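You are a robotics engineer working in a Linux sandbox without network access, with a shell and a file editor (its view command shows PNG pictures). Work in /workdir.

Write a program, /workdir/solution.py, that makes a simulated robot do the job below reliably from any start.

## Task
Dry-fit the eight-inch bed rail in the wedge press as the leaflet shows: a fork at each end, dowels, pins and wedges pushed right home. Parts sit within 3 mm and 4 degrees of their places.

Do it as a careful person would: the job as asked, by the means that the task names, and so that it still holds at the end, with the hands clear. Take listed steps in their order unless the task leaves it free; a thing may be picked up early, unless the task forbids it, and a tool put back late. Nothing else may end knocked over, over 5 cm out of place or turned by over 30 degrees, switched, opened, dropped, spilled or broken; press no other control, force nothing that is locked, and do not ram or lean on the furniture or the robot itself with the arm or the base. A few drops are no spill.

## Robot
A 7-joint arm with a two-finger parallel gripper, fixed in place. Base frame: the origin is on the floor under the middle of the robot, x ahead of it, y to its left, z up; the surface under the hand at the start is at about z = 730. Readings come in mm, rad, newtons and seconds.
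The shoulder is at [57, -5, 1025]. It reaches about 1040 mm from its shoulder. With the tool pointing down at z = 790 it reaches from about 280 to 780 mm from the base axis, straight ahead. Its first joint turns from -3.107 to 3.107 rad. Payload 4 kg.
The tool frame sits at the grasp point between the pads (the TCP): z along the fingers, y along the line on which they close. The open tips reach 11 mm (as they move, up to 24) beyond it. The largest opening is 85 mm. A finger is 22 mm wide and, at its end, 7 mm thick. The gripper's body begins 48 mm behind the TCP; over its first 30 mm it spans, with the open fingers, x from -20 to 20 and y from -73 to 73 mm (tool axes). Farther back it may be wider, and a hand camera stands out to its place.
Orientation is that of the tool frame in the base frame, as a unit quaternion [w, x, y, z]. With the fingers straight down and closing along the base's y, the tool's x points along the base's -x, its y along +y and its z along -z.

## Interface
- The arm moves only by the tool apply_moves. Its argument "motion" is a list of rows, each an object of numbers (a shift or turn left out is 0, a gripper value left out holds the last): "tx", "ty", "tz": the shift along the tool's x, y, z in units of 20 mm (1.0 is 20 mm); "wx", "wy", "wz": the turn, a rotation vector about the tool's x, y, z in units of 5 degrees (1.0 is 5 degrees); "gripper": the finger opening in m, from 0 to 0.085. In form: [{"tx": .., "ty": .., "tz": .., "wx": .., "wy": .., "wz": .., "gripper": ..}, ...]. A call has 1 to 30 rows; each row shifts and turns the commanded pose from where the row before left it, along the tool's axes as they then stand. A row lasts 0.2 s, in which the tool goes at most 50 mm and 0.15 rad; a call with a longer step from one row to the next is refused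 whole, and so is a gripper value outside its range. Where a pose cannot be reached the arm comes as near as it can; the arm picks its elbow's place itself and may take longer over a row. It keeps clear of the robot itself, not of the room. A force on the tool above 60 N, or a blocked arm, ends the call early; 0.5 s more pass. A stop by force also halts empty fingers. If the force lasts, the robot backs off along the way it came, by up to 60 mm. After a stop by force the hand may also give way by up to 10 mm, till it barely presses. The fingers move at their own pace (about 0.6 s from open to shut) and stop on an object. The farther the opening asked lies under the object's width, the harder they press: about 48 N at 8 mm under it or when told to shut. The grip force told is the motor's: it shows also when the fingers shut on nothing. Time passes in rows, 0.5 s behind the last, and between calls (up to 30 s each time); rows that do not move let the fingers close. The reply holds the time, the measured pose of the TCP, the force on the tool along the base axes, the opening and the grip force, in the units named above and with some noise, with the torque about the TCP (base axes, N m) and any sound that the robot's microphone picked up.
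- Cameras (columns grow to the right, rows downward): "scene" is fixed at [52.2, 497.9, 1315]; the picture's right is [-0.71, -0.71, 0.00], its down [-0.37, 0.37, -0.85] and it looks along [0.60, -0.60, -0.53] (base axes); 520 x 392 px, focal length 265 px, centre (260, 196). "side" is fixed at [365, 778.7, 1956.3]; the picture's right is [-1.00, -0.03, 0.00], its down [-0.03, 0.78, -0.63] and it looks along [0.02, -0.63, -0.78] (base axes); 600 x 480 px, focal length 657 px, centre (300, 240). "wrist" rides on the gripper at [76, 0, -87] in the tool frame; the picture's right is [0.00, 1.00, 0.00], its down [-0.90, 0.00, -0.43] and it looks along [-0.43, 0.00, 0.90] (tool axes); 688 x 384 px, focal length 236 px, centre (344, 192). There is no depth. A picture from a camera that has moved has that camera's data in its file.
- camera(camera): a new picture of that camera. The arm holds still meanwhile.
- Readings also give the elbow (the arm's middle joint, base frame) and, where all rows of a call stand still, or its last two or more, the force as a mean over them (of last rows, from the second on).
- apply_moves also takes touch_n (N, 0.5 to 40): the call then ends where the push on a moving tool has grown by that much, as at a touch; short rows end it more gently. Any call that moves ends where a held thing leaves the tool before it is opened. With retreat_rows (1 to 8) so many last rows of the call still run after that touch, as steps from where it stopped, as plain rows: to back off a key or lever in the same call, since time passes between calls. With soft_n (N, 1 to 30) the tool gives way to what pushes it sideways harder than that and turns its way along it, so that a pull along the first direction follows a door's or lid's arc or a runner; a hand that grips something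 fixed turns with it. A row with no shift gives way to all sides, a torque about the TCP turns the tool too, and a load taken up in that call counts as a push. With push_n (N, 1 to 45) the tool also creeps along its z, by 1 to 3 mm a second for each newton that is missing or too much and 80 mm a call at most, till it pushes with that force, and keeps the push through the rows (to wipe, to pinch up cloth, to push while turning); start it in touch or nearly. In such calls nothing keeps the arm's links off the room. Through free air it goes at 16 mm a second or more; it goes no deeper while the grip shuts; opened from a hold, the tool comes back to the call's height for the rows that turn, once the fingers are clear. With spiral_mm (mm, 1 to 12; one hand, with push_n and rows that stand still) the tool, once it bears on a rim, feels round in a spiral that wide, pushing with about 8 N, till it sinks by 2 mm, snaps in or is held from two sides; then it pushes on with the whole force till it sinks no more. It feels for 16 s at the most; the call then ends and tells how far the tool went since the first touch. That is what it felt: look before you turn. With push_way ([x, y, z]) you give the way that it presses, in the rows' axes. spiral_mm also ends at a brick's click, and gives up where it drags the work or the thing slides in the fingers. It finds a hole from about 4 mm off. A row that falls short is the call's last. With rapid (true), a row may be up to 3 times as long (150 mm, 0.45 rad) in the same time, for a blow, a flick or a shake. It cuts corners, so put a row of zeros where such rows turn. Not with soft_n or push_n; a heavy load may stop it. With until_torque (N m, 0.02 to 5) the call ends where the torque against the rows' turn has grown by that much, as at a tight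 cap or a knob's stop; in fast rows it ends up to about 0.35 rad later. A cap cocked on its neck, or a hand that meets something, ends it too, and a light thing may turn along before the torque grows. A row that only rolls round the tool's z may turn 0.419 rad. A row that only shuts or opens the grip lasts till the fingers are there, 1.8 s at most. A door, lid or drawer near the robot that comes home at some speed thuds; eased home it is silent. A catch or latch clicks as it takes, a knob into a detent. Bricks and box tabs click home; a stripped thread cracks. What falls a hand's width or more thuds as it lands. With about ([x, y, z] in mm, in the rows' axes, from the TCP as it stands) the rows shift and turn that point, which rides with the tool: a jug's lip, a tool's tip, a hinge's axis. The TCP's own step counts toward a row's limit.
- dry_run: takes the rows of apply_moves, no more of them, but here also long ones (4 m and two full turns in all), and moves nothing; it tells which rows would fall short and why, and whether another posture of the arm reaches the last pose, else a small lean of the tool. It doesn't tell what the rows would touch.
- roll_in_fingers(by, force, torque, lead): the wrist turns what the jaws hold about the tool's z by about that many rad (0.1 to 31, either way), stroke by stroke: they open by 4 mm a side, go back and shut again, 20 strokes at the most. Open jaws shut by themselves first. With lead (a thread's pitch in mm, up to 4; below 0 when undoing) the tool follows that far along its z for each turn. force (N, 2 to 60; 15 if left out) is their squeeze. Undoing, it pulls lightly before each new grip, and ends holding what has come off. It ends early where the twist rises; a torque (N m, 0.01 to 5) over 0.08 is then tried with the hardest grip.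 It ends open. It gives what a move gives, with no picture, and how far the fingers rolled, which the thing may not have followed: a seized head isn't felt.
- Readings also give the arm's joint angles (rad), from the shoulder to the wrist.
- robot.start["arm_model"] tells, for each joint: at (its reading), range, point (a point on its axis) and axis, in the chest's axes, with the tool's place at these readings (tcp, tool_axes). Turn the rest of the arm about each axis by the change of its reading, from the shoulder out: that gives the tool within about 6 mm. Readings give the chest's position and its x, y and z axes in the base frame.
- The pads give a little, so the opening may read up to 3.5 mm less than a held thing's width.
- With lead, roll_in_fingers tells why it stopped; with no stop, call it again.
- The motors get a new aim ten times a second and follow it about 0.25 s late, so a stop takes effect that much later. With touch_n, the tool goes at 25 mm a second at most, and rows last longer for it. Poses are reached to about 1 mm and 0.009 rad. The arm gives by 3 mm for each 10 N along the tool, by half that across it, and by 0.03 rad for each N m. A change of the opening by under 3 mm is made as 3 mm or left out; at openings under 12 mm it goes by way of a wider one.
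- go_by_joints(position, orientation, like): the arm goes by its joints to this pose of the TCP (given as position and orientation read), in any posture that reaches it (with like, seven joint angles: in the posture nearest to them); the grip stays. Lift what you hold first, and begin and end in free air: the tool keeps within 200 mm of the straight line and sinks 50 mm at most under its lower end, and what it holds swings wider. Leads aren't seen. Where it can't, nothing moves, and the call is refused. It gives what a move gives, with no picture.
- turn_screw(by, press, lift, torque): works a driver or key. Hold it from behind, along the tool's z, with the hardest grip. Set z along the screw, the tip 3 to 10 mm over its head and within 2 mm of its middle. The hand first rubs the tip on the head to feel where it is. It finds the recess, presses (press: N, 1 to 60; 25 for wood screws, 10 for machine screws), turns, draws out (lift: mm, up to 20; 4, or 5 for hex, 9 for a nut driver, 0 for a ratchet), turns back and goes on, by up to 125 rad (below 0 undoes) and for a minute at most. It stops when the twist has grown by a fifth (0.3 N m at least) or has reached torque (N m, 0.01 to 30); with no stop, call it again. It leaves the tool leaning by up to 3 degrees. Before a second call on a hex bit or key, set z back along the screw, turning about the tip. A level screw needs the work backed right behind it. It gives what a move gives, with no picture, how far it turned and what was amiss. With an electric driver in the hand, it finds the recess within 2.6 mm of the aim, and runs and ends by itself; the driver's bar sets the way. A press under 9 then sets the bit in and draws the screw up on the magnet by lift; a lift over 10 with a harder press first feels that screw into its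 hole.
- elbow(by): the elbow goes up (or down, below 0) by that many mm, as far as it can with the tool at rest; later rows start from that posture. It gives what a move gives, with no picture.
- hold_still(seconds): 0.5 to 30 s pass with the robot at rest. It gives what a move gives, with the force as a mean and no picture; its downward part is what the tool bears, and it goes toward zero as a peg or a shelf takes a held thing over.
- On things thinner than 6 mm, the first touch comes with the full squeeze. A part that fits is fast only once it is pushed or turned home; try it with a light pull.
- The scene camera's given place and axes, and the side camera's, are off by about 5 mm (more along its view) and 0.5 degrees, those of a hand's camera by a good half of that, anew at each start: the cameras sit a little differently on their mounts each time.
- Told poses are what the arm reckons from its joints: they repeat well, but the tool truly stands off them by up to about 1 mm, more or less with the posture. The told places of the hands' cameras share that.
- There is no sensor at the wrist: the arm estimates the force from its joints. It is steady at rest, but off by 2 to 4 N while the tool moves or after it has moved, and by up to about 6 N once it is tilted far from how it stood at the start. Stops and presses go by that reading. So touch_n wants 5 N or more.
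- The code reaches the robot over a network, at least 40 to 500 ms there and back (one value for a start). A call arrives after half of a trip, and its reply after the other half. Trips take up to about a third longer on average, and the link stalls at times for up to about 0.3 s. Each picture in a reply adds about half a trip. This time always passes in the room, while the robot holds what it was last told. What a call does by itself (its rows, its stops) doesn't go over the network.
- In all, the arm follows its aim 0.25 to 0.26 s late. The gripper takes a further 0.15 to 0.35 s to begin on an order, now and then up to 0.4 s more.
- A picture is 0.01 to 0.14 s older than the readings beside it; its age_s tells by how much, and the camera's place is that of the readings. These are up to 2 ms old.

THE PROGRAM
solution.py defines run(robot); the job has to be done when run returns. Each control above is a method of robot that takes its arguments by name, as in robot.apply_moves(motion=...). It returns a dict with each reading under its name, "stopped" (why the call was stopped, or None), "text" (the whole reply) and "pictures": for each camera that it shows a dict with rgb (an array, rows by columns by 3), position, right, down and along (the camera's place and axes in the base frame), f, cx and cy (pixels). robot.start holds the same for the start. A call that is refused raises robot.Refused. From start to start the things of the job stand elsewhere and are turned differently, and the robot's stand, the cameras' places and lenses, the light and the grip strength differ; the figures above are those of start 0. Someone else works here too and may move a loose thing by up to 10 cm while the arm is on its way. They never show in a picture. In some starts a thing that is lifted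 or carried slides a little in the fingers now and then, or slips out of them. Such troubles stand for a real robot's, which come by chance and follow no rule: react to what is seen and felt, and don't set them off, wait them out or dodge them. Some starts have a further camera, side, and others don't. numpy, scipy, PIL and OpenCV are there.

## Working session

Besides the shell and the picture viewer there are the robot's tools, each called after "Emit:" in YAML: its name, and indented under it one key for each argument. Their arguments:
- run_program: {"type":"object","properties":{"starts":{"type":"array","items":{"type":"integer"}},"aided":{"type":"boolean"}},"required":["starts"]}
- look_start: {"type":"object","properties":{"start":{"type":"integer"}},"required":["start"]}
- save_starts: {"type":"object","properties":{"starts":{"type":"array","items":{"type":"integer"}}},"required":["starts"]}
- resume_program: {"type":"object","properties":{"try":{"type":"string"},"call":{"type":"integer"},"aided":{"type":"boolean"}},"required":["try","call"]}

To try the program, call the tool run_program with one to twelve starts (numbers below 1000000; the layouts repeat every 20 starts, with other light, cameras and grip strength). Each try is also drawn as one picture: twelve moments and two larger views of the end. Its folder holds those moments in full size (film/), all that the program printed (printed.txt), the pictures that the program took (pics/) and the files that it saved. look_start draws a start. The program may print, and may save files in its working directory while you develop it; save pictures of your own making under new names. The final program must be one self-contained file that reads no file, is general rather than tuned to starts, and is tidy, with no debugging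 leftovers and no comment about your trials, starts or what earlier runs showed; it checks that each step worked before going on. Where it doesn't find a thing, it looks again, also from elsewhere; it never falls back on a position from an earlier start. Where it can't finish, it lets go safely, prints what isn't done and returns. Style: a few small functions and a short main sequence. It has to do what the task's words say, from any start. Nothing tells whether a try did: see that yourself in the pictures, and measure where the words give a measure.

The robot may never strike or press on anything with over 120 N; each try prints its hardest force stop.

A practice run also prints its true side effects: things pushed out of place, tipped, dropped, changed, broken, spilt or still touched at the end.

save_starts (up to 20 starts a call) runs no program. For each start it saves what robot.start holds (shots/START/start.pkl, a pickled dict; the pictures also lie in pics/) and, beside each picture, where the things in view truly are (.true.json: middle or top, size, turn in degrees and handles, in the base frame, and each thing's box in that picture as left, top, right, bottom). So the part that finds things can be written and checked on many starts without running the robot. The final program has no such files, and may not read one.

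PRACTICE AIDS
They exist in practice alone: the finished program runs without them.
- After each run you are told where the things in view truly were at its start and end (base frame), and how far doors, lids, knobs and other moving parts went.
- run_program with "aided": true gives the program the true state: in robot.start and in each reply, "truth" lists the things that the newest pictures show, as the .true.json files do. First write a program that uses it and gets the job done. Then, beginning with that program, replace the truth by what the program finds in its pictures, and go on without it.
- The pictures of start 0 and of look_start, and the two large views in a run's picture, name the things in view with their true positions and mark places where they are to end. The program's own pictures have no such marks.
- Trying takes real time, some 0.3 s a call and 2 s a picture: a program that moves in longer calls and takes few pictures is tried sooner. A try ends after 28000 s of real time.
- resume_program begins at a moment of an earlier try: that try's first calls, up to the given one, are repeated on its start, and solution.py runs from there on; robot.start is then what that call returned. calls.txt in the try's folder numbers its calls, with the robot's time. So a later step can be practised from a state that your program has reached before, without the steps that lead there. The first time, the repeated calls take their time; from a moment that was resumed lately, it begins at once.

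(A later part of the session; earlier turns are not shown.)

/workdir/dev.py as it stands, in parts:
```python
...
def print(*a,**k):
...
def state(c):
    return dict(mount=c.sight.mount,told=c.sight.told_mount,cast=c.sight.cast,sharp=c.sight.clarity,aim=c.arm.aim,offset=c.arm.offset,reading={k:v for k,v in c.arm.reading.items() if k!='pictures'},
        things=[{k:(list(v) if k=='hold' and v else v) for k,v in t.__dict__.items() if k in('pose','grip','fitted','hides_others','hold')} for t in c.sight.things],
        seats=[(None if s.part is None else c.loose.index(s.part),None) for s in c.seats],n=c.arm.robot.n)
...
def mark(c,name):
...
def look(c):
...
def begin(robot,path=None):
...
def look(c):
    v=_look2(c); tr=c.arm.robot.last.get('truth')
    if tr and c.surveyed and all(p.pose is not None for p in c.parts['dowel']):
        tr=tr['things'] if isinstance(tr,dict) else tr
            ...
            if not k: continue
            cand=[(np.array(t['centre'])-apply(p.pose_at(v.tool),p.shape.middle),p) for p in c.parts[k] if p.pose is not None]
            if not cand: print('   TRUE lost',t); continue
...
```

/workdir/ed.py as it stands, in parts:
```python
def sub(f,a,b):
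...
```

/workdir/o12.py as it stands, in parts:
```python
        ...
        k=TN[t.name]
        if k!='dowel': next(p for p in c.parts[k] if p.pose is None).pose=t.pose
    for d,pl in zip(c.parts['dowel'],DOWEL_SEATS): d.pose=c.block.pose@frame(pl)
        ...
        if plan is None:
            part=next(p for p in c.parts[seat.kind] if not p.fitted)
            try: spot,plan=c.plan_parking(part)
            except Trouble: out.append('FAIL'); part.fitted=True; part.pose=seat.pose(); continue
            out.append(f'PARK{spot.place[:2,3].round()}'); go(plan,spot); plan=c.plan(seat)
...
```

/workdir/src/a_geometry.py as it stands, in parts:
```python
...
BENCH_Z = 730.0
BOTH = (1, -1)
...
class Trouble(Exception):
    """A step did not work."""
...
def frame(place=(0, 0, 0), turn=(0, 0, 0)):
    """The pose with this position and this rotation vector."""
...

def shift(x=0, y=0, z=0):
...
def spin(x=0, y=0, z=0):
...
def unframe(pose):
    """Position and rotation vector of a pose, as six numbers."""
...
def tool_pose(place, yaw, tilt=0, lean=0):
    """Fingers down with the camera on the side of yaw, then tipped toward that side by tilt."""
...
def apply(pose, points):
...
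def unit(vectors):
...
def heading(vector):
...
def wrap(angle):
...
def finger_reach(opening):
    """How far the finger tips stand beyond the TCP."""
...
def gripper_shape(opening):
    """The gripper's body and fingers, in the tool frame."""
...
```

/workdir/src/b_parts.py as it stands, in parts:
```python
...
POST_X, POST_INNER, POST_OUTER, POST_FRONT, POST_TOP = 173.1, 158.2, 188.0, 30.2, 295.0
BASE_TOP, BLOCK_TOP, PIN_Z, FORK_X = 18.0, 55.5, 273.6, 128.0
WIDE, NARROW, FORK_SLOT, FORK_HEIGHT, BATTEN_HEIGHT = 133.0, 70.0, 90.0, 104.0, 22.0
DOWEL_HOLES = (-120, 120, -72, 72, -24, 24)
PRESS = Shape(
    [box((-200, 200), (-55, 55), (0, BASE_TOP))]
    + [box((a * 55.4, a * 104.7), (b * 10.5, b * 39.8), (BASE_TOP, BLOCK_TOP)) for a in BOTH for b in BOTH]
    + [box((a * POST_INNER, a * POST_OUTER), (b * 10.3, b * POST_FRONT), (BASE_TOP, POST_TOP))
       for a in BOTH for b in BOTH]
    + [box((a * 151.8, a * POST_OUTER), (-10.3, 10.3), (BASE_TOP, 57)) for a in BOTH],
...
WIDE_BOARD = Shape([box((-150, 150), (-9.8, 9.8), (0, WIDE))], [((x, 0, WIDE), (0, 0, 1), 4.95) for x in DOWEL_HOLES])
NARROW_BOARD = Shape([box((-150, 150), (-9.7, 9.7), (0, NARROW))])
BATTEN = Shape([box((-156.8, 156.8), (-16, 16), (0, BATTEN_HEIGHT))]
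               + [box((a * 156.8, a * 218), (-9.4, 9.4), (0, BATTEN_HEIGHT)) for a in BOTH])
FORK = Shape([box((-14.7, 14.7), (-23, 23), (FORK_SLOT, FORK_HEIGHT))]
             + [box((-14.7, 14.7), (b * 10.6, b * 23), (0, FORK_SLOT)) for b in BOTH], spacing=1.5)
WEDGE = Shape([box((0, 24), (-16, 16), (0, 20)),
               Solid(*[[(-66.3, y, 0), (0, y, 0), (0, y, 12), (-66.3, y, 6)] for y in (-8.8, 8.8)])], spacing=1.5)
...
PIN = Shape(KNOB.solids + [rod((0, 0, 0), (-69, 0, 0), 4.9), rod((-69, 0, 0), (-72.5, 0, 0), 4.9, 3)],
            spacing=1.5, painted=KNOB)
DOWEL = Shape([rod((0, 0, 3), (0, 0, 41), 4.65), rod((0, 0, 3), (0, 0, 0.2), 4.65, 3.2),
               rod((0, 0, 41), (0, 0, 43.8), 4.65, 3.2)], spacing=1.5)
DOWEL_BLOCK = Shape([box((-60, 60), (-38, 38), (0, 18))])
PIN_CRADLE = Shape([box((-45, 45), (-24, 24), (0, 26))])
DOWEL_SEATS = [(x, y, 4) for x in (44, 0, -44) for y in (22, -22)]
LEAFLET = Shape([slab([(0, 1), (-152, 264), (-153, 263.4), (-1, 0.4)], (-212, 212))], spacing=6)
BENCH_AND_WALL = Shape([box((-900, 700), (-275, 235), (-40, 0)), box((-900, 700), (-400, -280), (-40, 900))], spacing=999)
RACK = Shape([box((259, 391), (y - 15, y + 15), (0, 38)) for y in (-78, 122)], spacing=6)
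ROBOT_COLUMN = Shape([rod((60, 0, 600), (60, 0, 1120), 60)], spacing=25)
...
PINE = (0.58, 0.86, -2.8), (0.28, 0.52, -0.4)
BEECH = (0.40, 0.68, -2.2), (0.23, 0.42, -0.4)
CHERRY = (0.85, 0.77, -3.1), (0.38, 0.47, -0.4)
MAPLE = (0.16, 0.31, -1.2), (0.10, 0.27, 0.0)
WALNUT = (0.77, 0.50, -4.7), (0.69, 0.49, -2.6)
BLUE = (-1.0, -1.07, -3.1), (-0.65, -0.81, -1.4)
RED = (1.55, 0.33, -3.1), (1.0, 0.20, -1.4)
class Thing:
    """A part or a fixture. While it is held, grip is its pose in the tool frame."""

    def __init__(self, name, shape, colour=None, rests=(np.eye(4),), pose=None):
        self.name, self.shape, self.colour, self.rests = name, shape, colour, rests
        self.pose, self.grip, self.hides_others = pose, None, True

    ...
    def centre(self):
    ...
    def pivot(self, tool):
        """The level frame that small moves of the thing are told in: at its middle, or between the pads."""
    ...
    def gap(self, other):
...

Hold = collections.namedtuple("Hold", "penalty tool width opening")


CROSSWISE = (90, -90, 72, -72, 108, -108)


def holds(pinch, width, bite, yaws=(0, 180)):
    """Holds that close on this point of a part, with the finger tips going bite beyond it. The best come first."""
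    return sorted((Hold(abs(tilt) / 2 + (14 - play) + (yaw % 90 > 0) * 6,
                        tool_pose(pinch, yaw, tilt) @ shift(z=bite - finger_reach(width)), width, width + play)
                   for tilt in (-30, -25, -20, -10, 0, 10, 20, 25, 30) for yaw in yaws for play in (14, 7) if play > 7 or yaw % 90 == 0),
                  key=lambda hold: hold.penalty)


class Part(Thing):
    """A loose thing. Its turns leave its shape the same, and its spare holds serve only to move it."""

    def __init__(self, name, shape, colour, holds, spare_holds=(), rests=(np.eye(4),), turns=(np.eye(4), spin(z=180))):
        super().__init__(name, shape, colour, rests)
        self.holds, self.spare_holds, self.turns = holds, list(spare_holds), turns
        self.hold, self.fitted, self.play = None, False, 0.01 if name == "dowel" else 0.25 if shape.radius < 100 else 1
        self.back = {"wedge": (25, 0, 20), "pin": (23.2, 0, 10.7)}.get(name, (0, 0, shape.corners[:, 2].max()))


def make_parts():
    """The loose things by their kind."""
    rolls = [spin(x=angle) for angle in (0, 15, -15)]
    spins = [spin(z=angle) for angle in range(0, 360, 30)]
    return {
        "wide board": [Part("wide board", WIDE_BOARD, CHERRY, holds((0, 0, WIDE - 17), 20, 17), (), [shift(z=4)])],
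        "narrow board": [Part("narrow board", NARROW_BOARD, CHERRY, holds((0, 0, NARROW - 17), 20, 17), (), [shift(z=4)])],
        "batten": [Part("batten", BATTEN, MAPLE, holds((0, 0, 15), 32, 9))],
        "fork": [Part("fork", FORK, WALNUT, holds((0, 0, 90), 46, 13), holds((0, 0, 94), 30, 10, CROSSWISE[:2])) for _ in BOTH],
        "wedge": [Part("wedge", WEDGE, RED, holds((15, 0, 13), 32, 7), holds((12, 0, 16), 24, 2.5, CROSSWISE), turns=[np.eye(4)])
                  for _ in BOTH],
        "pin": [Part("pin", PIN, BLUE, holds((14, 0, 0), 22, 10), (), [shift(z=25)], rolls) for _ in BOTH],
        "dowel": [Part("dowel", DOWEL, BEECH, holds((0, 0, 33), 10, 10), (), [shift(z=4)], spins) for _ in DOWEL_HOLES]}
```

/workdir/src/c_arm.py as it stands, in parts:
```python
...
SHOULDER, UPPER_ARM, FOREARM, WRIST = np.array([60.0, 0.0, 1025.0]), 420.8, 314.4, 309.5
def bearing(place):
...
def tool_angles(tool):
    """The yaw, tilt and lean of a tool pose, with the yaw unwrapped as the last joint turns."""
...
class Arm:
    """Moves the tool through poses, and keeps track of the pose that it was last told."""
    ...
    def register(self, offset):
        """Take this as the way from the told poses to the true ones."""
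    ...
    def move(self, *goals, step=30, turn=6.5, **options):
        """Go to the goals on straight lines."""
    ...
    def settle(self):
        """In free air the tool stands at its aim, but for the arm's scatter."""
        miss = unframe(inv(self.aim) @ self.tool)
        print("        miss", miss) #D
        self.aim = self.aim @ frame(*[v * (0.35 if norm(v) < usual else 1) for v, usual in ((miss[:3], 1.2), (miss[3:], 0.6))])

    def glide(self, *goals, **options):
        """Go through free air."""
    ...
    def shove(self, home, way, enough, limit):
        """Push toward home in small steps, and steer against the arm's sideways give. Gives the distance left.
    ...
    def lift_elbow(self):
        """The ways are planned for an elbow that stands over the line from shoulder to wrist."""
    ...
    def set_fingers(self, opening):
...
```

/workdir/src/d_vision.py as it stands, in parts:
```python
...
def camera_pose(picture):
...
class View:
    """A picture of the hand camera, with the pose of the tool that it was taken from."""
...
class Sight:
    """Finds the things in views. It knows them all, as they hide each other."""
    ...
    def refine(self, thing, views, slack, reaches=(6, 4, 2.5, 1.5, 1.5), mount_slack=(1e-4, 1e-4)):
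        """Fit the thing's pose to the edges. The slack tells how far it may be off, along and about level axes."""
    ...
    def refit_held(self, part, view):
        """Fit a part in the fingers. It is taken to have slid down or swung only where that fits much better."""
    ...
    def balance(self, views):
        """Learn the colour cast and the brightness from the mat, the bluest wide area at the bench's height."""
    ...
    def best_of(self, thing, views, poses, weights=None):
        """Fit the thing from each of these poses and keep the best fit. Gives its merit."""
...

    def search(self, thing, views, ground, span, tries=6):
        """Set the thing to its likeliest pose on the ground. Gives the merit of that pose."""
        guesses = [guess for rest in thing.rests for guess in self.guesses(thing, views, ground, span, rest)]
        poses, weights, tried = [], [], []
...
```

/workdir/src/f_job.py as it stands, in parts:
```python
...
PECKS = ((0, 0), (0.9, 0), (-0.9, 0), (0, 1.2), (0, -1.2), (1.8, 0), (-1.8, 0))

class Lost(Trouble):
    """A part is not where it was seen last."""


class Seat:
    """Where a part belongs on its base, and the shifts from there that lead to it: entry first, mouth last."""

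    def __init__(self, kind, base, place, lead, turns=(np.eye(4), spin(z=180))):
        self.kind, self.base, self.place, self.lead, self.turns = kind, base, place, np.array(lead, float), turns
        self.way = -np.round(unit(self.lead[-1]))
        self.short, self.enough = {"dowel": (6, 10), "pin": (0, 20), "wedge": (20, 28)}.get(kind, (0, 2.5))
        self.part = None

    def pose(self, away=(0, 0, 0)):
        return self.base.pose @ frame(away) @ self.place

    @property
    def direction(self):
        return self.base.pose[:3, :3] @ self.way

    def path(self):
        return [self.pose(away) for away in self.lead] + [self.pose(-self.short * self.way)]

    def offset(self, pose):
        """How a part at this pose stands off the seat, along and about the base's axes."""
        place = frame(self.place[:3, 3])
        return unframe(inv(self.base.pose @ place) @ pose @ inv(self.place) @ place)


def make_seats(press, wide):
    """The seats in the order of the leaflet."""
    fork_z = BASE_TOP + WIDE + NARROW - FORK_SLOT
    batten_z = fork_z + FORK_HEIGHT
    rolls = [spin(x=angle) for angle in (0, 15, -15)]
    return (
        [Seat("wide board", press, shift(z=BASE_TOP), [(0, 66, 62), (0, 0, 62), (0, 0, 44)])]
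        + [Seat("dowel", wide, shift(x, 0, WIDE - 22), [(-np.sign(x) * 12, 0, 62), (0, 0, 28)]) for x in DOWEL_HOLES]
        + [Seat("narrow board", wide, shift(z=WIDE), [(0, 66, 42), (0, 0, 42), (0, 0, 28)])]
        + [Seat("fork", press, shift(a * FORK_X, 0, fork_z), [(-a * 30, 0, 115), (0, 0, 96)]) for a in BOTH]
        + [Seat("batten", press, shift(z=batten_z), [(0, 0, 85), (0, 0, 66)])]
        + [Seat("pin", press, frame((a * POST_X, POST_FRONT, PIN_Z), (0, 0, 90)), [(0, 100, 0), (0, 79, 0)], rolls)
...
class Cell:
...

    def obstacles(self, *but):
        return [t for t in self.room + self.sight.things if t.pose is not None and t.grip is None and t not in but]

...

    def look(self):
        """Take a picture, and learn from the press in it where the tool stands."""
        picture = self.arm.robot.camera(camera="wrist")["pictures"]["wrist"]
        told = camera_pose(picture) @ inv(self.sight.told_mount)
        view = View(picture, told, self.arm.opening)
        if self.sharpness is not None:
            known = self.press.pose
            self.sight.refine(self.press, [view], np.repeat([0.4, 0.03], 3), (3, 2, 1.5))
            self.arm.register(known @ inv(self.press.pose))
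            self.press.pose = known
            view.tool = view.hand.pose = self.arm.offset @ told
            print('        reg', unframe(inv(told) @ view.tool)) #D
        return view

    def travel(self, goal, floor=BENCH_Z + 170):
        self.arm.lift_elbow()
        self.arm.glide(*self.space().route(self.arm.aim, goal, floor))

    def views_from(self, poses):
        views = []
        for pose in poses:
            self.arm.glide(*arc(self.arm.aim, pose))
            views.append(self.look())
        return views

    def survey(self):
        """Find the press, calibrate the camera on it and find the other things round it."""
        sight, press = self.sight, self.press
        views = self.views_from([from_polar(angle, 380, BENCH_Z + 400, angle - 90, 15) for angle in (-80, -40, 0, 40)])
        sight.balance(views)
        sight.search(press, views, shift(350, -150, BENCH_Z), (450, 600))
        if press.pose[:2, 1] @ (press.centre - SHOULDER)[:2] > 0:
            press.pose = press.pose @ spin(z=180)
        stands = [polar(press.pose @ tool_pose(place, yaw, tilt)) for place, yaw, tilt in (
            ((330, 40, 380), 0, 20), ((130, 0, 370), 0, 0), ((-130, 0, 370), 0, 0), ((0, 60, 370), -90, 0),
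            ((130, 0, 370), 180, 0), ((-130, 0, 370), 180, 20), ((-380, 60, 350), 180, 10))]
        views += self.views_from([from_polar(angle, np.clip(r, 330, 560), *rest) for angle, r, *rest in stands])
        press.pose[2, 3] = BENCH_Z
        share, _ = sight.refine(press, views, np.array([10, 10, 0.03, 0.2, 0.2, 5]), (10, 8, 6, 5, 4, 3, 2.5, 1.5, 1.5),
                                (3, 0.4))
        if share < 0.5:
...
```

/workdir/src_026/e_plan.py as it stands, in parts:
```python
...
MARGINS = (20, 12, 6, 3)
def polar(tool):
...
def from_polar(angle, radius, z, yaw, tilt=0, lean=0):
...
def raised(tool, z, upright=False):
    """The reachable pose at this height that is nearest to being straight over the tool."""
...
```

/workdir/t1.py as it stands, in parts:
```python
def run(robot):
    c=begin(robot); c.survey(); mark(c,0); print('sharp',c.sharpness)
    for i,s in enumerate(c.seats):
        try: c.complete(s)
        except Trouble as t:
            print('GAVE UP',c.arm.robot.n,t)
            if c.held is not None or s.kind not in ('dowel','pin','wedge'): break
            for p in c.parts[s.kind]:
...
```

```bash
cd /workdir; python - <<'E'
from ed import sub
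s=open('src/b_parts.py').read()
a=s.index('Hold = collections')
s=s[:a]+'''Hold = collections.namedtuple("Hold", "penalty tool width opening")

TILTS, STEEP, CROSSWISE = (0, 10, 20, 25, 30), (45,), (90, -90)


def holds(pinch, width, bite, tilts=TILTS, yaws=(0, 180), penalty=0):
    """Holds that close on this point of a part, with the finger tips going bite beyond it."""
    return [Hold(penalty + abs(tilt) / 2 + 14 - play, tool_pose(pinch, yaw, tilt) @ shift(z=bite - finger_reach(width)),
                 width, width + play)
            for tilt in sorted({side * tilt for side in BOTH for tilt in tilts}) for yaw in yaws for play in (14, 7)]


class Part(Thing):
    """A loose thing, with what is known of its kind.

    back: where it is pushed home.  spare: holds that serve only to set it upright in the open.
    rise: its height where it is laid out.  falls: the turns in which it may come to lie.
    turns: moves that leave it the same.  play: how readily it swings in the fingers."""

    def __init__(self, name, shape, colour, back, holds, spare=(), rise=0, falls=(), turns=HALF_TURN, play=1):
        super().__init__(name, shape, colour, rise)
        self.holds, self.spare = [sorted(choices, key=lambda hold: hold.penalty) for choices in (holds, spare)]
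        self.rests = [shift(z=-apply(turn, shape.corners)[:, 2].min()) @ turn for turn in [np.eye(4), *falls]]
        self.back, self.turns, self.play, self.long = back, turns, play, shape.radius > 100
        self.hold, self.seat = None, None


def make_parts():
    ends = [np.eye(4), frame((0, 0, 44), (0, 180, 0))]
    return [
        Part("wide board", WIDE_BOARD, CHERRY, (0, 0, WIDE), holds((0, 0, WIDE - 17), 20, 17), rise=4),
        Part("narrow board", NARROW_BOARD, CHERRY, (0, 0, NARROW), holds((0, 0, NARROW - 17), 20, 17), rise=4),
        Part("batten", BATTEN, MAPLE, (0, 0, BATTEN_HEIGHT), holds((0, 0, 15), 32, 9),
             turns=HALF_TURN + [frame((0, 0, BATTEN_HEIGHT), turn) for turn in ((180, 0, 0), (0, 180, 0))]),
        *[Part("fork", FORK, WALNUT, (0, 0, FORK_HEIGHT), holds((0, 0, 90), 46, 13),
               holds((0, 0, 94), 30, 10, yaws=CROSSWISE) + holds((0, 0, 90), 46, 4, (35, 45, 55, 135))
               + holds((0, 0, 90), 30, 4, (35, 45, 55), CROSSWISE),
               falls=[spin(y=90), spin(x=90), spin(y=180)], play=0.25) for _ in BOTH],
        *[Part("wedge", WEDGE, RED, (25, 0, 20), holds((15, 0, 13), 32, 7),
               holds((12, 0, 16), 24, 2.5, yaws=CROSSWISE) + holds((12, 0, 16), 24, 2.5, TILTS, (72, -72, 108, -108), 6)
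               + holds((12, 0, 10), 32, -1, (45, 135)) + holds((12, 0, 10), 24, -8.7, STEEP, CROSSWISE),
               falls=[spin(y=90), spin(y=-6.2) @ spin(x=90), spin(y=-6.2) @ spin(x=-90), spin(y=-12) @ spin(x=180)],
               turns=[np.eye(4)], play=0.25) for _ in BOTH],
        *[Part("pin", PIN, BLUE, (23.2, 0, 10.7), holds((14, 0, 0), 22, 10) + holds((14, 0, 0), 22, 4.5, penalty=25),
               rise=25, falls=[spin(y=-4.8)], turns=ROLLS, play=0.25) for _ in BOTH],
        *[Part("dowel", DOWEL, BEECH, (0, 0, 44), holds((0, 0, 33), 10, 10),
               holds((0, 0, 22), 10, -7, STEEP) + holds((0, 0, 24), 10, -4.2, (55,)) + holds((0, 0, 26), 10, -1.9, (65,)),
               rise=4, falls=[spin(y=90)], turns=[end @ turn for end in ends for turn in SPINS], play=0.01)
          for _ in DOWEL_HOLES]]
'''
open('src/b_parts.py','w').write(s)
sub('src/b_parts.py','''colour=None, rests=(np.eye(4),), pose=None):
        self.name, self.shape, self.colour, self.rests = name, shape, colour, rests''','''colour=None, rise=0, pose=None):
        self.name, self.shape, self.colour, self.rise = name, shape, colour, rise''')
sub('src/b_parts.py','''TILTS, STEEP, CROSSWISE =''','''HALF_TURN = [np.eye(4), spin(z=180)]
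ROLLS = [spin(x=angle) for angle in (0, 15, -15)]
SPINS = [spin(z=angle) for angle in range(0, 360, 30)]
TILTS, STEEP, CROSSWISE =''')
sub('src/d_vision.py','''    def search(self, thing, views, ground, span, tries=6):
        """Set the thing to its likeliest pose on the ground. Gives the merit of that pose."""
        guesses = [guess for rest in thing.rests for guess in self.guesses(thing, views, ground, span, rest)]''','''    def search(self, thing, views, ground, span, rests=None, tries=6):
        """Set the thing to its likeliest pose on the ground. Gives the merit of that pose."""
        guesses = [guess for rest in rests or [shift(z=thing.rise)] for guess in self.guesses(thing, views, ground, span, rest)]''')

s=open('src/f_job.py').read()
a=s.index('class Lost('); b=s.index('    def obstacles(self')
s=s[:a]+'''class Lost(Trouble):
    """A part is not where it was seen last."""

    def __init__(self, part):
        super().__init__(f"the {part.name} is not where it was")
        self.part = part


class Seat:
    """Where a part belongs on its base.

    lead: the shifts from there that lead to it, the last one at its mouth.  short: how far from home
    the fingers let go of it.  enough: how far from home it may be let go of, to be pushed home."""

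    def __init__(self, kind, base, place, lead, turns=HALF_TURN, short=0, enough=4):
        self.kind, self.base, self.place, self.lead, self.turns = kind, base, place, np.array(lead, float), turns
        self.way, self.short, self.enough = -np.round(unit(self.lead[-1])), short, enough
        self.part, self.done = None, False

    def pose(self, away=(0, 0, 0)):
        return self.base.pose @ frame(away) @ self.place

    @property
    def direction(self):
        return self.base.pose[:3, :3] @ self.way

    def path(self):
        return [self.pose(away) for away in self.lead] + [self.pose(-self.short * self.way)]

    def offset(self, pose):
        """How a part at this pose stands off the seat, along and about the base's axes."""
        place = frame(self.place[:3, 3])
        return unframe(inv(self.base.pose @ place) @ pose @ inv(self.place) @ place)

    def left(self, pose):
        """How far a part at this pose has still to go in."""
        return -self.offset(pose)[:3] @ self.way


def make_seats(press, wide):
    """The seats in the order of the leaflet."""
    fork_z = BASE_TOP + WIDE + NARROW - FORK_SLOT
    batten_z = fork_z + FORK_HEIGHT
    return (
        [Seat("wide board", press, shift(z=BASE_TOP), [(0, 66, 62), (0, 0, 62), (0, 0, 44)], enough=20)]
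        + [Seat("dowel", wide, shift(x, 0, WIDE - 22), [(-np.sign(x) * 12, 0, 62), (0, 0, 28)], short=6, enough=10)
           for x in DOWEL_HOLES]
        + [Seat("narrow board", wide, shift(z=WIDE), [(0, 66, 42), (0, 0, 42), (0, 0, 28)], enough=12)]
        + [Seat("fork", press, shift(a * FORK_X, 0, fork_z), [(-a * 30, 0, 115), (0, 0, 96)], enough=20) for a in BOTH]
        + [Seat("batten", press, shift(z=batten_z), [(0, 0, 85), (0, 0, 66)], enough=12)]
        + [Seat("pin", press, frame((a * POST_X, POST_FRONT, PIN_Z), (0, 0, 90)), [(0, 100, 0), (0, 79, 0)], ROLLS, 0, 20)
           for a in BOTH]
        + [Seat("wedge", press, frame((a * POST_OUTER, 0, batten_z + BATTEN_HEIGHT), (0, 0, 90 - a * 90)),
                [(a * 78, 0, 16), (a * 72, 0, 2)], [np.eye(4)], 20, 28) for a in BOTH])


class Cell:
    """The robot with what it knows of the bench."""

    def __init__(self, robot):
        self.arm, self.parts = Arm(robot), make_parts()
        self.press, self.leaflet = Thing("press", PRESS, PINE), Thing("leaflet", LEAFLET)
        self.block, self.cradle = Thing("dowel block", DOWEL_BLOCK, BEECH), Thing("pin cradle", PIN_CRADLE, BEECH)
        self.room = [Thing("robot", ROBOT_COLUMN, pose=np.eye(4))]
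        self.sight = Sight([self.press, self.leaflet, self.block, self.cradle] + self.parts,
                           inv(self.arm.tool) @ camera_pose(robot.start["pictures"]["wrist"]))
        self.seats = make_seats(self.press, self.parts[0])
        self.held, self.surveyed = None, False

    def loose(self, kind):
        return [part for part in self.parts if part.name == kind and part.seat is None]

'''+s[b:]
a=s.index('    def look(self):')
s=s[:a]+'''    def look(self):
        """Take a picture, and learn from the press in it where the tool stands."""
        picture = self.arm.robot.camera(camera="wrist")["pictures"]["wrist"]
        told = camera_pose(picture) @ inv(self.sight.told_mount)
        view = View(picture, told, self.arm.opening)
        if self.surveyed:
            known = self.press.pose
            self.sight.refine(self.press, [view], np.repeat([0.4, 0.03], 3), (3, 2, 1.5))
            self.arm.register(known @ inv(self.press.pose))
            self.press.pose = known
            view.tool = view.hand.pose = self.arm.offset @ told
        return view

    def travel(self, goal, floor=BENCH_Z + 170):
        self.arm.lift_elbow()
        self.arm.glide(*self.space().route(self.arm.aim, goal, floor))

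    def views_from(self, poses):
        views = []
        for pose in poses:
            self.arm.glide(*arc(self.arm.aim, pose))
            views.append(self.look())
        return views

    def views_of(self, place, yaws, height):
        """Views of a place from those of these sides that the arm gets to, from this height over it or more."""
        for yaw in yaws:
            poses = (raised(tool_pose(place, yaw) @ shift(-40), z) for z in np.arange(place[2] + height, BENCH_Z + 440, 30))
            pose = next((pose for pose in poses if self.space().gap(pose) > 15), None)
            if pose is not None:
                self.travel(pose)
                yield self.look()

    def survey(self):
        """Find the press, calibrate the camera on it and find the other things round it."""
        sight, press = self.sight, self.press
        views = self.views_from([from_polar(angle, 380, BENCH_Z + 400, angle - 90, 15) for angle in (-80, -40, 0, 40)])
        sight.balance(views)
        sight.search(press, views, shift(350, -150, BENCH_Z), (450, 600))
        if press.pose[:2, 1] @ (press.centre - SHOULDER)[:2] > 0:
            press.pose = press.pose @ spin(z=180)
        stands = [polar(press.pose @ tool_pose(place, yaw, tilt)) for place, yaw, tilt in (
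            ((330, 40, 380), 0, 20), ((130, 0, 370), 0, 0), ((-130, 0, 370), 0, 0), ((0, 60, 370), -90, 0),
            ((130, 0, 370), 180, 0), ((-130, 0, 370), 180, 20), ((-380, 60, 350), 180, 10))]
        views += self.views_from([from_polar(angle, np.clip(r, 330, 560), *rest) for angle, r, *rest in stands])
        press.pose[2, 3] = BENCH_Z
        sight.refine(press, views, (10, 10, 0.03, 0.2, 0.2, 5), (10, 8, 6, 5, 4, 3, 2.5, 1.5, 1.5), (3, 0.4))
        sight.clarity = sight.merit(press, views)
        if sight.clarity < 0.5:
            raise Trouble("the press is not found")
        self.surveyed = True
        self.room += [Thing("bench", BENCH_AND_WALL, pose=press.pose), Thing("rack", RACK, pose=press.pose)]
        sight.best_of(self.leaflet, views, [press.pose @ shift(x, -80) for x in range(-520, -300, 12)])
        for thing in [self.block, self.cradle] + [part for part in self.parts if part.name != "dowel"]:
            merit = sight.search(thing, views, press.pose @ shift(-50), (600, 300))
            print("  found", thing.name, round(merit, 2), unframe(inv(press.pose) @ thing.pose)) #D
            self.block.hides_others = self.cradle.hides_others = False
        for dowel, place in zip(self.loose("dowel"), DOWEL_SEATS):
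            dowel.pose = self.block.pose @ frame(place)

    def confirm(self, part, view, ends=True):
        """Refit a part where it was seen last. The ends of a long one may be out of view."""
        before = part.pose
        self.sight.refine(part, [view], (10 if ends else 0.1, 10, 0.3, 0.03, 0.03, 10))
        merit = min(self.sight.merit(part, [view], axis) for axis in (None, 0 if ends and part.long else None))
        print("   sees", self.arm.robot.n, part.name, round(merit, 2), unframe(inv(before) @ part.pose)) #D
        if merit < 0.38:
            part.pose = before
            raise Lost(part)

    def find(self, part):
        """Look for a part that is not where it was seen last."""
        place = np.r_[part.centre[:2], BENCH_Z]
        self.travel(raised(self.arm.aim, BENCH_Z + 360, True))
        self.arm.set_fingers(85)
        part.pose = None
        views = list(self.views_of(place, bearing(place) + np.array([100, 0, -100]), 330))
        merit = self.sight.search(part, views, frame(place), (170 + part.shape.radius,) * 2, part.rests + [shift(z=part.rise)])
        print("  find", part.name, round(merit, 2), part.pose is not None and unframe(inv(self.press.pose) @ part.pose)) #D
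        if merit < 0.45:
            raise Trouble(f"the {part.name} is not found")

    def plan(self, seat):
        """Choose a part for the seat and a hold for it, or None."""
        parts = self.loose(seat.kind)
        plans = (best_hold(part, part.holds, seat, self.obstacles(part)) for part in parts)
        if len(parts) > 2:
            return next(filter(None, plans), None)
        return min(filter(None, plans), key=lambda plan: plan.cost, default=None)

    def spot(self, part, pose):
        """A seat for setting the part down at this pose."""
        mouth = 20 if part.name == "dowel" else 8
        return Seat(part.name, self.press, inv(self.press.pose) @ pose, [(0, 0, mouth + 32), (0, 0, mouth)], part.turns)

    def open_poses(self, part, rest):
        """Poses of the part in the open from where it is easily gripped, the nearest first."""
        obstacles, parked = self.obstacles(part), copy.copy(part)
        if part.name == "dowel":
            poses = [self.block.pose @ frame(place) for place in DOWEL_SEATS]
        else:
            middle = apply(rest, part.shape.middle) * (1, 1, 0)
            poses = [self.press.pose @ frame((x, y, 0), (0, 0, yaw)) @ frame(-middle) @ rest
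                     for x in range(-520, 400, 40) for y in range(-170, 180, 40) for yaw in range(0, 360, 45)]
        for parked.pose in sorted(poses, key=lambda pose: norm(apply(pose, part.shape.middle) - part.centre).round()):
            if part.name == "dowel":
                if all(parked.gap(other) > 5 for other in self.parts if other in obstacles):
                    yield parked.pose
            elif (all(parked.gap(thing) > 28 for thing in obstacles if thing.name != "bench")
                  and min(Space(obstacles, 85).gap(tool_pose(parked.centre + (0, 0, 45), heading(parked.pose[:3, 1]) + yaw))
                          for yaw in CROSSWISE) > 15):
                yield parked.pose

    def plan_parking(self, part):
        """Where to set down a part that is hemmed in or has fallen over, and how: upright, or else half way there."""
        for rest in part.rests[:2]:
            for pose in itertools.islice(self.open_poses(part, rest), 12):
                spot = self.spot(part, pose)
                plan = best_hold(part, part.spare, spot, self.obstacles(part))
                if plan:
                    return spot, plan
        raise Trouble(f"the {part.name} can't be gripped")

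    def take(self, plan):
        """Pick up a part."""
        arm, (_, part, part.pose, hold) = self.arm, plan
        print("  hold", part.name, round(plan.cost, 1), tool_angles(part.pose @ hold.tool), hold.opening) #D
        arm.set_fingers(hold.opening)
        near = part.pose @ hold.tool @ shift(z=-45)
        if part.long:
            sides = sorted(heading(part.pose[:3, 0]) + np.array(CROSSWISE), key=lambda yaw: abs(wrap(yaw - bearing(part.centre))))
            for view in itertools.islice(self.views_of(part.centre, sides, 180), 1):
                self.confirm(part, view)
        else:
            ways = (self.space().climb(near, max(near[2, 3] + 50, BENCH_Z + 170), margin) for margin in MARGINS)
            self.travel(next(filter(None, ways), [near])[-1])
            self.confirm(part, self.look())
        self.travel(part.pose @ hold.tool @ shift(z=-45), 0)
        self.confirm(part, self.look(), not part.long)
        arm.move(part.pose @ hold.tool @ shift(z=-25), part.pose @ hold.tool, touch_n=10)
        if norm((arm.tool - part.pose @ hold.tool)[:3, 3]) < 3.5:
            arm.set_fingers(0)
        print("  shut", arm.opening, arm.reading["gripper_force"], arm.force) #D
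        if not -4.5 < arm.opening - hold.width < 2:
            arm.set_fingers(hold.opening)
            arm.glide(arm.aim @ shift(z=-45))
            raise Lost(part)
        view = self.look()
        off = unframe(inv(view.tool) @ part.pose @ hold.tool)
        part.grip, part.hold, self.held = frame(off[:3] * (1, 0, 1), off[3:] * (0, 1, 0)) @ inv(hold.tool), hold, part
        self.sight.refine(part, [view], (part.play ** 0.5, 0.4, 1, 0.01, 0.7 * part.play, 0.1), (4, 2.5, 1.5, 1.5))
        arm.glide(shift(z=20) @ arm.aim, step=10)
        arm.glide(shift(z=25) @ arm.aim)
        self.check_grip()

    @property
    def slipped(self):
        return self.held is not None and self.arm.opening < self.held.hold.width - 4.5

    def check_grip(self):
        """See how the part sits in the fingers. Gives the view, and how far the part has moved in them."""
        part, before = self.held, self.held.grip
        if self.slipped:
            raise Trouble(f"the {part.name} has slipped out")
        view = self.look()
        self.sight.refit_held(part, view)
        moved = norm(apply(part.grip, part.shape.corners) - apply(before, part.shape.corners), axis=1).max()
        print("   grip", self.arm.robot.n, part.name, round(moved, 1), unframe(inv(before @ part.pivot(view.tool)) @ part.grip @ part.pivot(view.tool)), self.arm.opening) #D
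        if moved > 2.5: print("  SLID", self.arm.robot.n, part.name, round(moved, 1)) #D
        return view, moved

    def tool_at(self, seat, away=(0, 0, 0)):
        """The tool pose that has the held part this far from its seat."""
        return seat.pose(away) @ inv(self.held.grip)

    def bring(self, seat):
        """Carry the held part to the mouth of its seat."""
        arm = self.arm
        self.travel(self.tool_at(seat, seat.lead[0]))
        for away in seat.lead[1:]:
            self.check_grip()
            if not arm.move(self.tool_at(seat, away), touch_n=8):
                raise Trouble(f"the {seat.kind} met something on its way")
            arm.settle()

    def enter(self, seat):
        """Feel the held part into its seat, as far as it goes with ease."""
        arm, part, mouth = self.arm, self.held, seat.lead[-1]
        across, depth = np.eye(3)[seat.way == 0][::-1], -mouth @ seat.way - 6
        for peck in PECKS:
            view, _ = self.check_grip()
            if seat.base is not self.press:
                self.sight.refine(seat.base, [view], (0.5, 0.4, 0.1, 0.05, 0.02, 0.05), (2.5, 1.5, 1.5))
            aside = peck @ across
            print("  mouth", seat.offset(view.tool @ part.grip) - np.r_[mouth, 0, 0, 0]) #D
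            goal = self.tool_at(seat, (mouth * (seat.way == 0) + aside) / 2 - seat.short * seat.way)
            if arm.move(self.tool_at(seat, mouth + aside), self.tool_at(seat, mouth + aside + 12 * seat.way), step=1.5, touch_n=8):
                if not part.long or self.check_grip()[1] < 3.5:
                    arm.move(frame(2.5 * seat.direction) @ goal, touch_n=9)
            way_left = (goal - arm.tool)[:3, 3]
            left = seat.short + way_left @ seat.direction
            print("  in", seat.kind, peck, seat.offset(arm.tool @ part.grip), arm.force, str(arm.reading["stopped"])[:20]) #D
            if seat.short + 4 < left < depth - 8 + 4 * (not part.long) and norm(np.cross(way_left, seat.direction)) < 3:
                short = arm.shove(goal, seat.direction, 4, 24)
                arm.move(frame(-short * seat.direction) @ goal)
                left = seat.short + short
            if left < seat.enough and not self.slipped:
                return
            arm.glide(self.tool_at(seat, mouth + aside))
        raise Trouble(f"the {seat.kind} doesn't go in")

    def release(self):
        part, self.held = self.held, None
        part.pose, part.grip = self.arm.tool @ part.grip, None
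        return part

    def let_go(self):
        """Open the fingers and draw them clear of the part."""
        self.arm.set_fingers(self.held.hold.width + 8)
        part = self.release()
        self.arm.glide(next(tool for tool in (self.arm.aim @ shift(z=-back) for back in itertools.count(25, 5))
                            if part.gap(Thing("hand", gripper_shape(0), pose=tool)) > 4))

    def set_down(self, spot):
        self.bring(spot)
        self.enter(spot)
        self.let_go()

    def plan_poke(self, seat):
        """The best tool pose at which the shut fingers touch the back of the part when it is home."""
        back, way = apply(seat.pose(), seat.part.back), seat.direction
        along = way if seat.way[2] == 0 else self.press.pose[:3, 0]
        space, pokes = Space(self.obstacles(seat.part), 0), []
        for side, tilt in itertools.product(BOTH, range(-25, 26, 5)):
            yaw, slope = heading(side * along), np.tan(np.radians(side * tilt))
            if seat.way[2]:
                poke = tool_pose(back, yaw, tilt) @ shift(z=-finger_reach(0) - 3 * abs(slope))
            else:
                poke = tool_pose(back + 15 * (way * min(0, slope) - (0, 0, 1)), yaw, tilt) @ shift(-11.3 * side, 0, -finger_reach(0))
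            cost = space.cost([poke, frame(-(seat.enough + 6) * way) @ poke])
            pokes.append((cost + abs(tilt) + abs(tool_angles(poke) - tool_angles(self.arm.aim))[0] / 60, poke))
        return min(pokes, key=lambda choice: choice[0])[1]

    def press_home(self, seat):
        """Push the part in with the shut fingers. Tells whether they felt it stop at home."""
        arm, part, way = self.arm, seat.part, seat.direction
        poke, left = self.plan_poke(seat), seat.left(part.pose)
        arm.set_fingers(0)
        self.travel(frame(-(left + 7) * way) @ poke, 0)
        for _ in range(4):
            arm.move(frame(-(min(left, 6) + 1 if seat.kind == "wedge" else left + 1) * way) @ poke, step=5)
            left = arm.shove(poke, way, 2.5, 50 if seat.way[2] else 24)
            arm.move(frame(-(max(left, 0) + 8) * way) @ poke)
            arm.settle()
            if left < 2.5:
                break
        arm.glide(shift(z=30) @ arm.aim)
        part.pose = frame(-max(left, 0) * way) @ seat.pose()
        return -4 < left < 2.5

    def inspect(self, seat):
        """See how the part stands off its seat."""
        part, before = seat.part, seat.part.pose
        sides = heading(self.press.pose[:3, 0]) + np.array([0, 180, -90])
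        for view in itertools.chain([self.look()], self.views_of(part.centre, sides, 150)):
            self.sight.refine(part, [view], (0.5 if part.long else 5, 1, 0.4, 0.1, 0.3, 0.3))
            merit = self.sight.merit(part, [view])
            print("  seated", self.arm.robot.n, part.name, round(merit, 2), seat.offset(part.pose)) #D
            if merit > 0.45:
                return seat.offset(part.pose)
            part.pose = before
        raise Lost(part)

    def fetch(self, seat):
        """Take a part for the seat. One that can't be gripped for it is first set down in a better way."""
        plan = self.plan(seat)
        if plan is None:
            part = self.loose(seat.kind)[0]
            spot, plan = self.plan_parking(part)
            print("  PARK", part.name, spot.place[:3, 3]) #D
            self.take(plan)
            self.set_down(spot)
            raise Lost(part)
        self.take(plan)

    def attempt(self, seat):
        """Do what is still to do for the seat. Tells whether its part is home."""
        if seat.part is None:
            if self.held is None:
                self.fetch(seat)
            self.bring(seat)
            self.enter(seat)
            seat.part, self.held.seat = self.held, seat
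            self.let_go()
        pushed = seat.kind in ("dowel", "pin", "wedge")
        if (pushed or seat.left(seat.part.pose) > 2.5) and self.press_home(seat) and pushed:
            return True
        off = self.inspect(seat)
        if norm(off[:3] * (seat.way == 0) * (1, 1, 0)) > 2.3 and seat.kind == "fork":
            seat.part.seat = seat.part = None
        return seat.part is not None and not pushed and seat.left(seat.part.pose) < 2.5

    def complete(self, seat):
        for _ in range(6):
            try:
                if self.attempt(seat):
                    seat.done = True
                    if seat.kind != "wide board":
                        seat.part.pose = seat.pose()
                    return
            except Lost as lost:
                print("  TROUBLE", self.arm.robot.n, lost) #D
                lost.part.seat = seat.part = None
                self.find(lost.part)
            except Trouble as trouble:
                print("  TROUBLE", self.arm.robot.n, trouble, self.arm.opening) #D
                if self.slipped:
                    self.find(self.release())
        raise Trouble(f"the {seat.kind} is not fitted")
'''
open('src/f_job.py','w').write(s)
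sub('src/c_arm.py','''        print("        miss", miss) #D
''','')
s=open('dev.py').read()
s=s.replace("'fitted',","").replace("c.loose","c.parts").replace("c.parts['dowel']","c.parts").replace("for p in c.parts[k] if p.pose is not None","for p in c.parts if p.name==k and p.pose is not None")
s=s.replace("s.part=None if i is None else c.parts[i]","\n        s.part=None if i is None else c.parts[i]\n        if s.part: s.part.seat=s")
s=s.replace("all(p.pose is not None for p in c.parts)","c.parts[-1].pose is not None")
open('dev.py','w').write(s)
open('t1.py','w').write('''def run(robot):
    c=begin(robot); c.survey(); mark(c,0); print('sharp',c.sight.clarity)
    try:
        for i,s in enumerate(c.seats):
            c.complete(s); mark(c,i+1)
    except Trouble as t: print('GAVE UP',c.arm.robot.n,t); builtins.print('GAVE UP',t); mark(c,'x')
''')
E
sed -i 's/seat.part.seat = seat.part = None/seat.part.seat, seat.part = None, None/' src/f_job.py
sh mk.sh; sed -i "s/c.parts\[k\] if p.pose is None/c.loose(k) if p.pose is None/; s/c.parts\['dowel'\]/c.loose('dowel')/; s/next(p for p in c.parts\[seat.kind\] if not p.fitted)/c.loose(seat.kind)[0]/; s/part.fitted=True/part.seat=seat/g" o12.py; (python o12.py 17 8 3 1 > a.txt & python o12.py 14 15 9 11 > b.txt; wait); cat a.txt b.txt
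```

```text
17 wid1 dow32 dow28 dow10 dow9 dow13 dow13 nar1 for11 for14 bat2 pin16 pin17 wed14 PARK[141. 150.] wed14 wed22 33
8 wid1 dow30 dow28 dow10 dow9 dow13 dow13 nar1 for1 for14 bat2 pin16 pin17 wed3 wed18 38
3 wid1 dow30 dow28 dow10 dow9 dow13 dow13 nar1 for6 for6 bat3 pin16 pin17 wed2 PARK[-139.  150.] wed1 wed3 42
1 wid1 dow30 dow28 dow10 dow9 dow13 dow13 nar38 for1 for1 bat12 pin17 pin17 PARK[101. 150.] wed9 wed2 PARK[-19. 150.] wed9 wed2 42
14 wid1 dow30 dow28 dow10 dow9 dow13 dow13 nar1 for1 for1 bat24 pin17 pin17 wed18 PARK[181. 150.] wed3 wed2 33
15 wid1 dow30 dow28 dow10 dow9 dow13 dow13 nar1 for6 for1 bat24 pin17 pin17 wed6 PARK[-21. 110.] wed23 wed2 39
9 wid1 dow30 dow28 dow10 dow9 dow13 dow13 nar1 for1 for1 bat3 pin16 pin17 wed30 PARK[-59. 150.] wed2 wed3 36
11 wid1 dow30 dow28 dow10 dow9 dow13 dow15 nar2 for19 for1 bat20 pin17 pin17 wed2 wed2 33
```

```bash
cd /workdir; ls; wc -l src/*.py dev.py t1.py; cat mk.sh; cat t1.py; cat dev.py
```

```text
DV.npy
DV1.6.npy
DV2.2.npy
G.json
G1.6.json
G2.2.json
a.txt
b.txt
base.py
col.pkl
dev.py
ed.py
fit1.py
fit2.py
fitted.pkl
geo.py
jh.py
lg.sh
m1.py
mk.sh
mo.py
mont.py
o1.py
o10.py
o11.py
o12.py
o13.py
o14.py
o15.py
o16.py
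o17.py
o18.py
o19.py
o2.py
o20.py
o21.py
o22.py
o23.py
o24.py
o25.py
o26.py
o3.py
o4.py
o5.py
o6.py
o7.py
o8.py
o9.py
off.py
pics
prof.pkl
rect.py
runs
sh.py
shots
solution.py
src
src_026
start0
t1.py
t2.py
v
vis0.py
  180 src/a_geometry.py
  137 src/b_parts.py
  126 src/c_arm.py
  212 src/d_vision.py
  102 src/e_plan.py
  403 src/f_job.py
   61 dev.py
    6 t1.py
 1227 total
cd /workdir; cat src/*.py dev.py ${1:-t1.py} > solution.py; python -c "import solution"
def run(robot):
    c=begin(robot); c.survey(); mark(c,0); print('sharp',c.sight.clarity)
    try:
        for i,s in enumerate(c.seats):
            c.complete(s); mark(c,i+1)
    except Trouble as t: print('GAVE UP',c.arm.robot.n,t); builtins.print('GAVE UP',t); mark(c,'x')

VERB=False
import builtins
def print(*a,**k):
    k.pop('flush',None)
    with open('log.txt','a') as f: builtins.print(*a,file=f,**k)
import re,pickle,json,time,os,copy,traceback
np.set_printoptions(precision=2,suppress=True,linewidth=200)
class Tap:
    def __init__(s,robot,n=0): s.r=robot; s.n=n; s.start=robot.start; s.Refused=robot.Refused; s.log=[]
    def __getattr__(s,k):
        f=getattr(s.r,k)
        def g(**a):
            r=f(**a); s.n+=1; s.last=r
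            if k=='apply_moves':
                t=[l for l in r['text'].split('\n') if l and not re.match(r'(time_s|position|orientation|wrist_|opening|gripper_force|joint angles|elbow|chest)',l)]
                t=' | '.join(t)
                if t and (VERB or re.search('short|reach|limit|thud|click|sound|block|left the',t)): print('  TEXT',s.n,t[:400],np.array(r['joint angles']))
            return r
        return g
def state(c):
    return dict(mount=c.sight.mount,told=c.sight.told_mount,cast=c.sight.cast,sharp=c.sight.clarity,aim=c.arm.aim,offset=c.arm.offset,reading={k:v for k,v in c.arm.reading.items() if k!='pictures'},
        things=[{k:(list(v) if k=='hold' and v else v) for k,v in t.__dict__.items() if k in('pose','grip','hides_others','hold')} for t in c.sight.things],
        seats=[(None if s.part is None else c.parts.index(s.part),None) for s in c.seats],n=c.arm.robot.n)
def restore(c,d):
    c.sight.mount,c.sight.told_mount,c.sight.cast,c.sight.clarity,c.arm.aim,c.arm.offset,c.arm.reading=[d[k] for k in('mount','told','cast','sharp','aim','offset','reading')]
    for t,x in zip(c.sight.things,d['things']): t.__dict__.update(x)
    for s,(i,turn) in zip(c.seats,d['seats']): 
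        s.part=None if i is None else c.parts[i]
        if s.part: s.part.seat=s
    c.surveyed=True; c.sight.clarity=c.sight.clarity or 1.0
    c.held=next((t for t in c.parts if t.grip is not None),None)
    c.room+=[Thing("bench",BENCH_AND_WALL,pose=c.press.pose),Thing("rack",RACK,pose=c.press.pose)]
    for t in c.parts:
        if isinstance(t.hold,list): t.hold=Hold(*t.hold)
def mark(c,name):
    pickle.dump(state(c),open(f'state_{name}.pkl','wb')); print(f'== {name} call {c.arm.robot.n} t={c.arm.reading.get("time_s")} cpu={time.process_time():.0f}',flush=True)
_look=Cell.look
def look(c):
    v=_look(c); n=c.arm.robot.n
    pickle.dump((c.arm.robot.last['pictures']['wrist'],v.tool,dict(state(c),truth=c.arm.robot.last.get('truth'))),open(f'look_{n:04d}.pkl','wb')); return v
Cell.look=look
def begin(robot,path=None):
    if path is None: return Cell(Tap(robot))
    d=pickle.load(open(path,'rb')); d=d[2] if isinstance(d,tuple) else d; t=Tap(robot,d['n']); t.start=dict(d['reading'],pictures={'wrist':dict(position=(0,0,0),right=(1,0,0),down=(0,1,0),along=(0,0,1))}); c=Cell(t); restore(c,d); return c
TN={'wide cherry board':'wide board','narrow cherry board':'narrow board','shouldered batten':'batten','walnut fork':'fork','steel pin':'pin','red wedge':'wedge','fluted dowel':'dowel'}
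_look2=Cell.look
def look(c):
    v=_look2(c); tr=c.arm.robot.last.get('truth')
    if tr and c.surveyed and c.parts[-1].pose is not None:
        tr=tr['things'] if isinstance(tr,dict) else tr
        for t in tr:
            k=TN.get(t['name'])
            if not k: continue
            cand=[(np.array(t['centre'])-apply(p.pose_at(v.tool),p.shape.middle),p) for p in c.parts if p.name==k and p.pose is not None]
            if not cand: print('   TRUE lost',t); continue
            d,p=min(cand,key=lambda x:norm(x[0]))
            if p.grip is not None: print('   true held',c.arm.robot.n,k,v.tool[:3,:3].T@d,'tilt',t['tilt'])
            elif norm(d)>4: print('   TRUE off',c.arm.robot.n,k,d,t['yaw'],t['tilt'],t['foot_top_z'])
    return v
Cell.look=look
```

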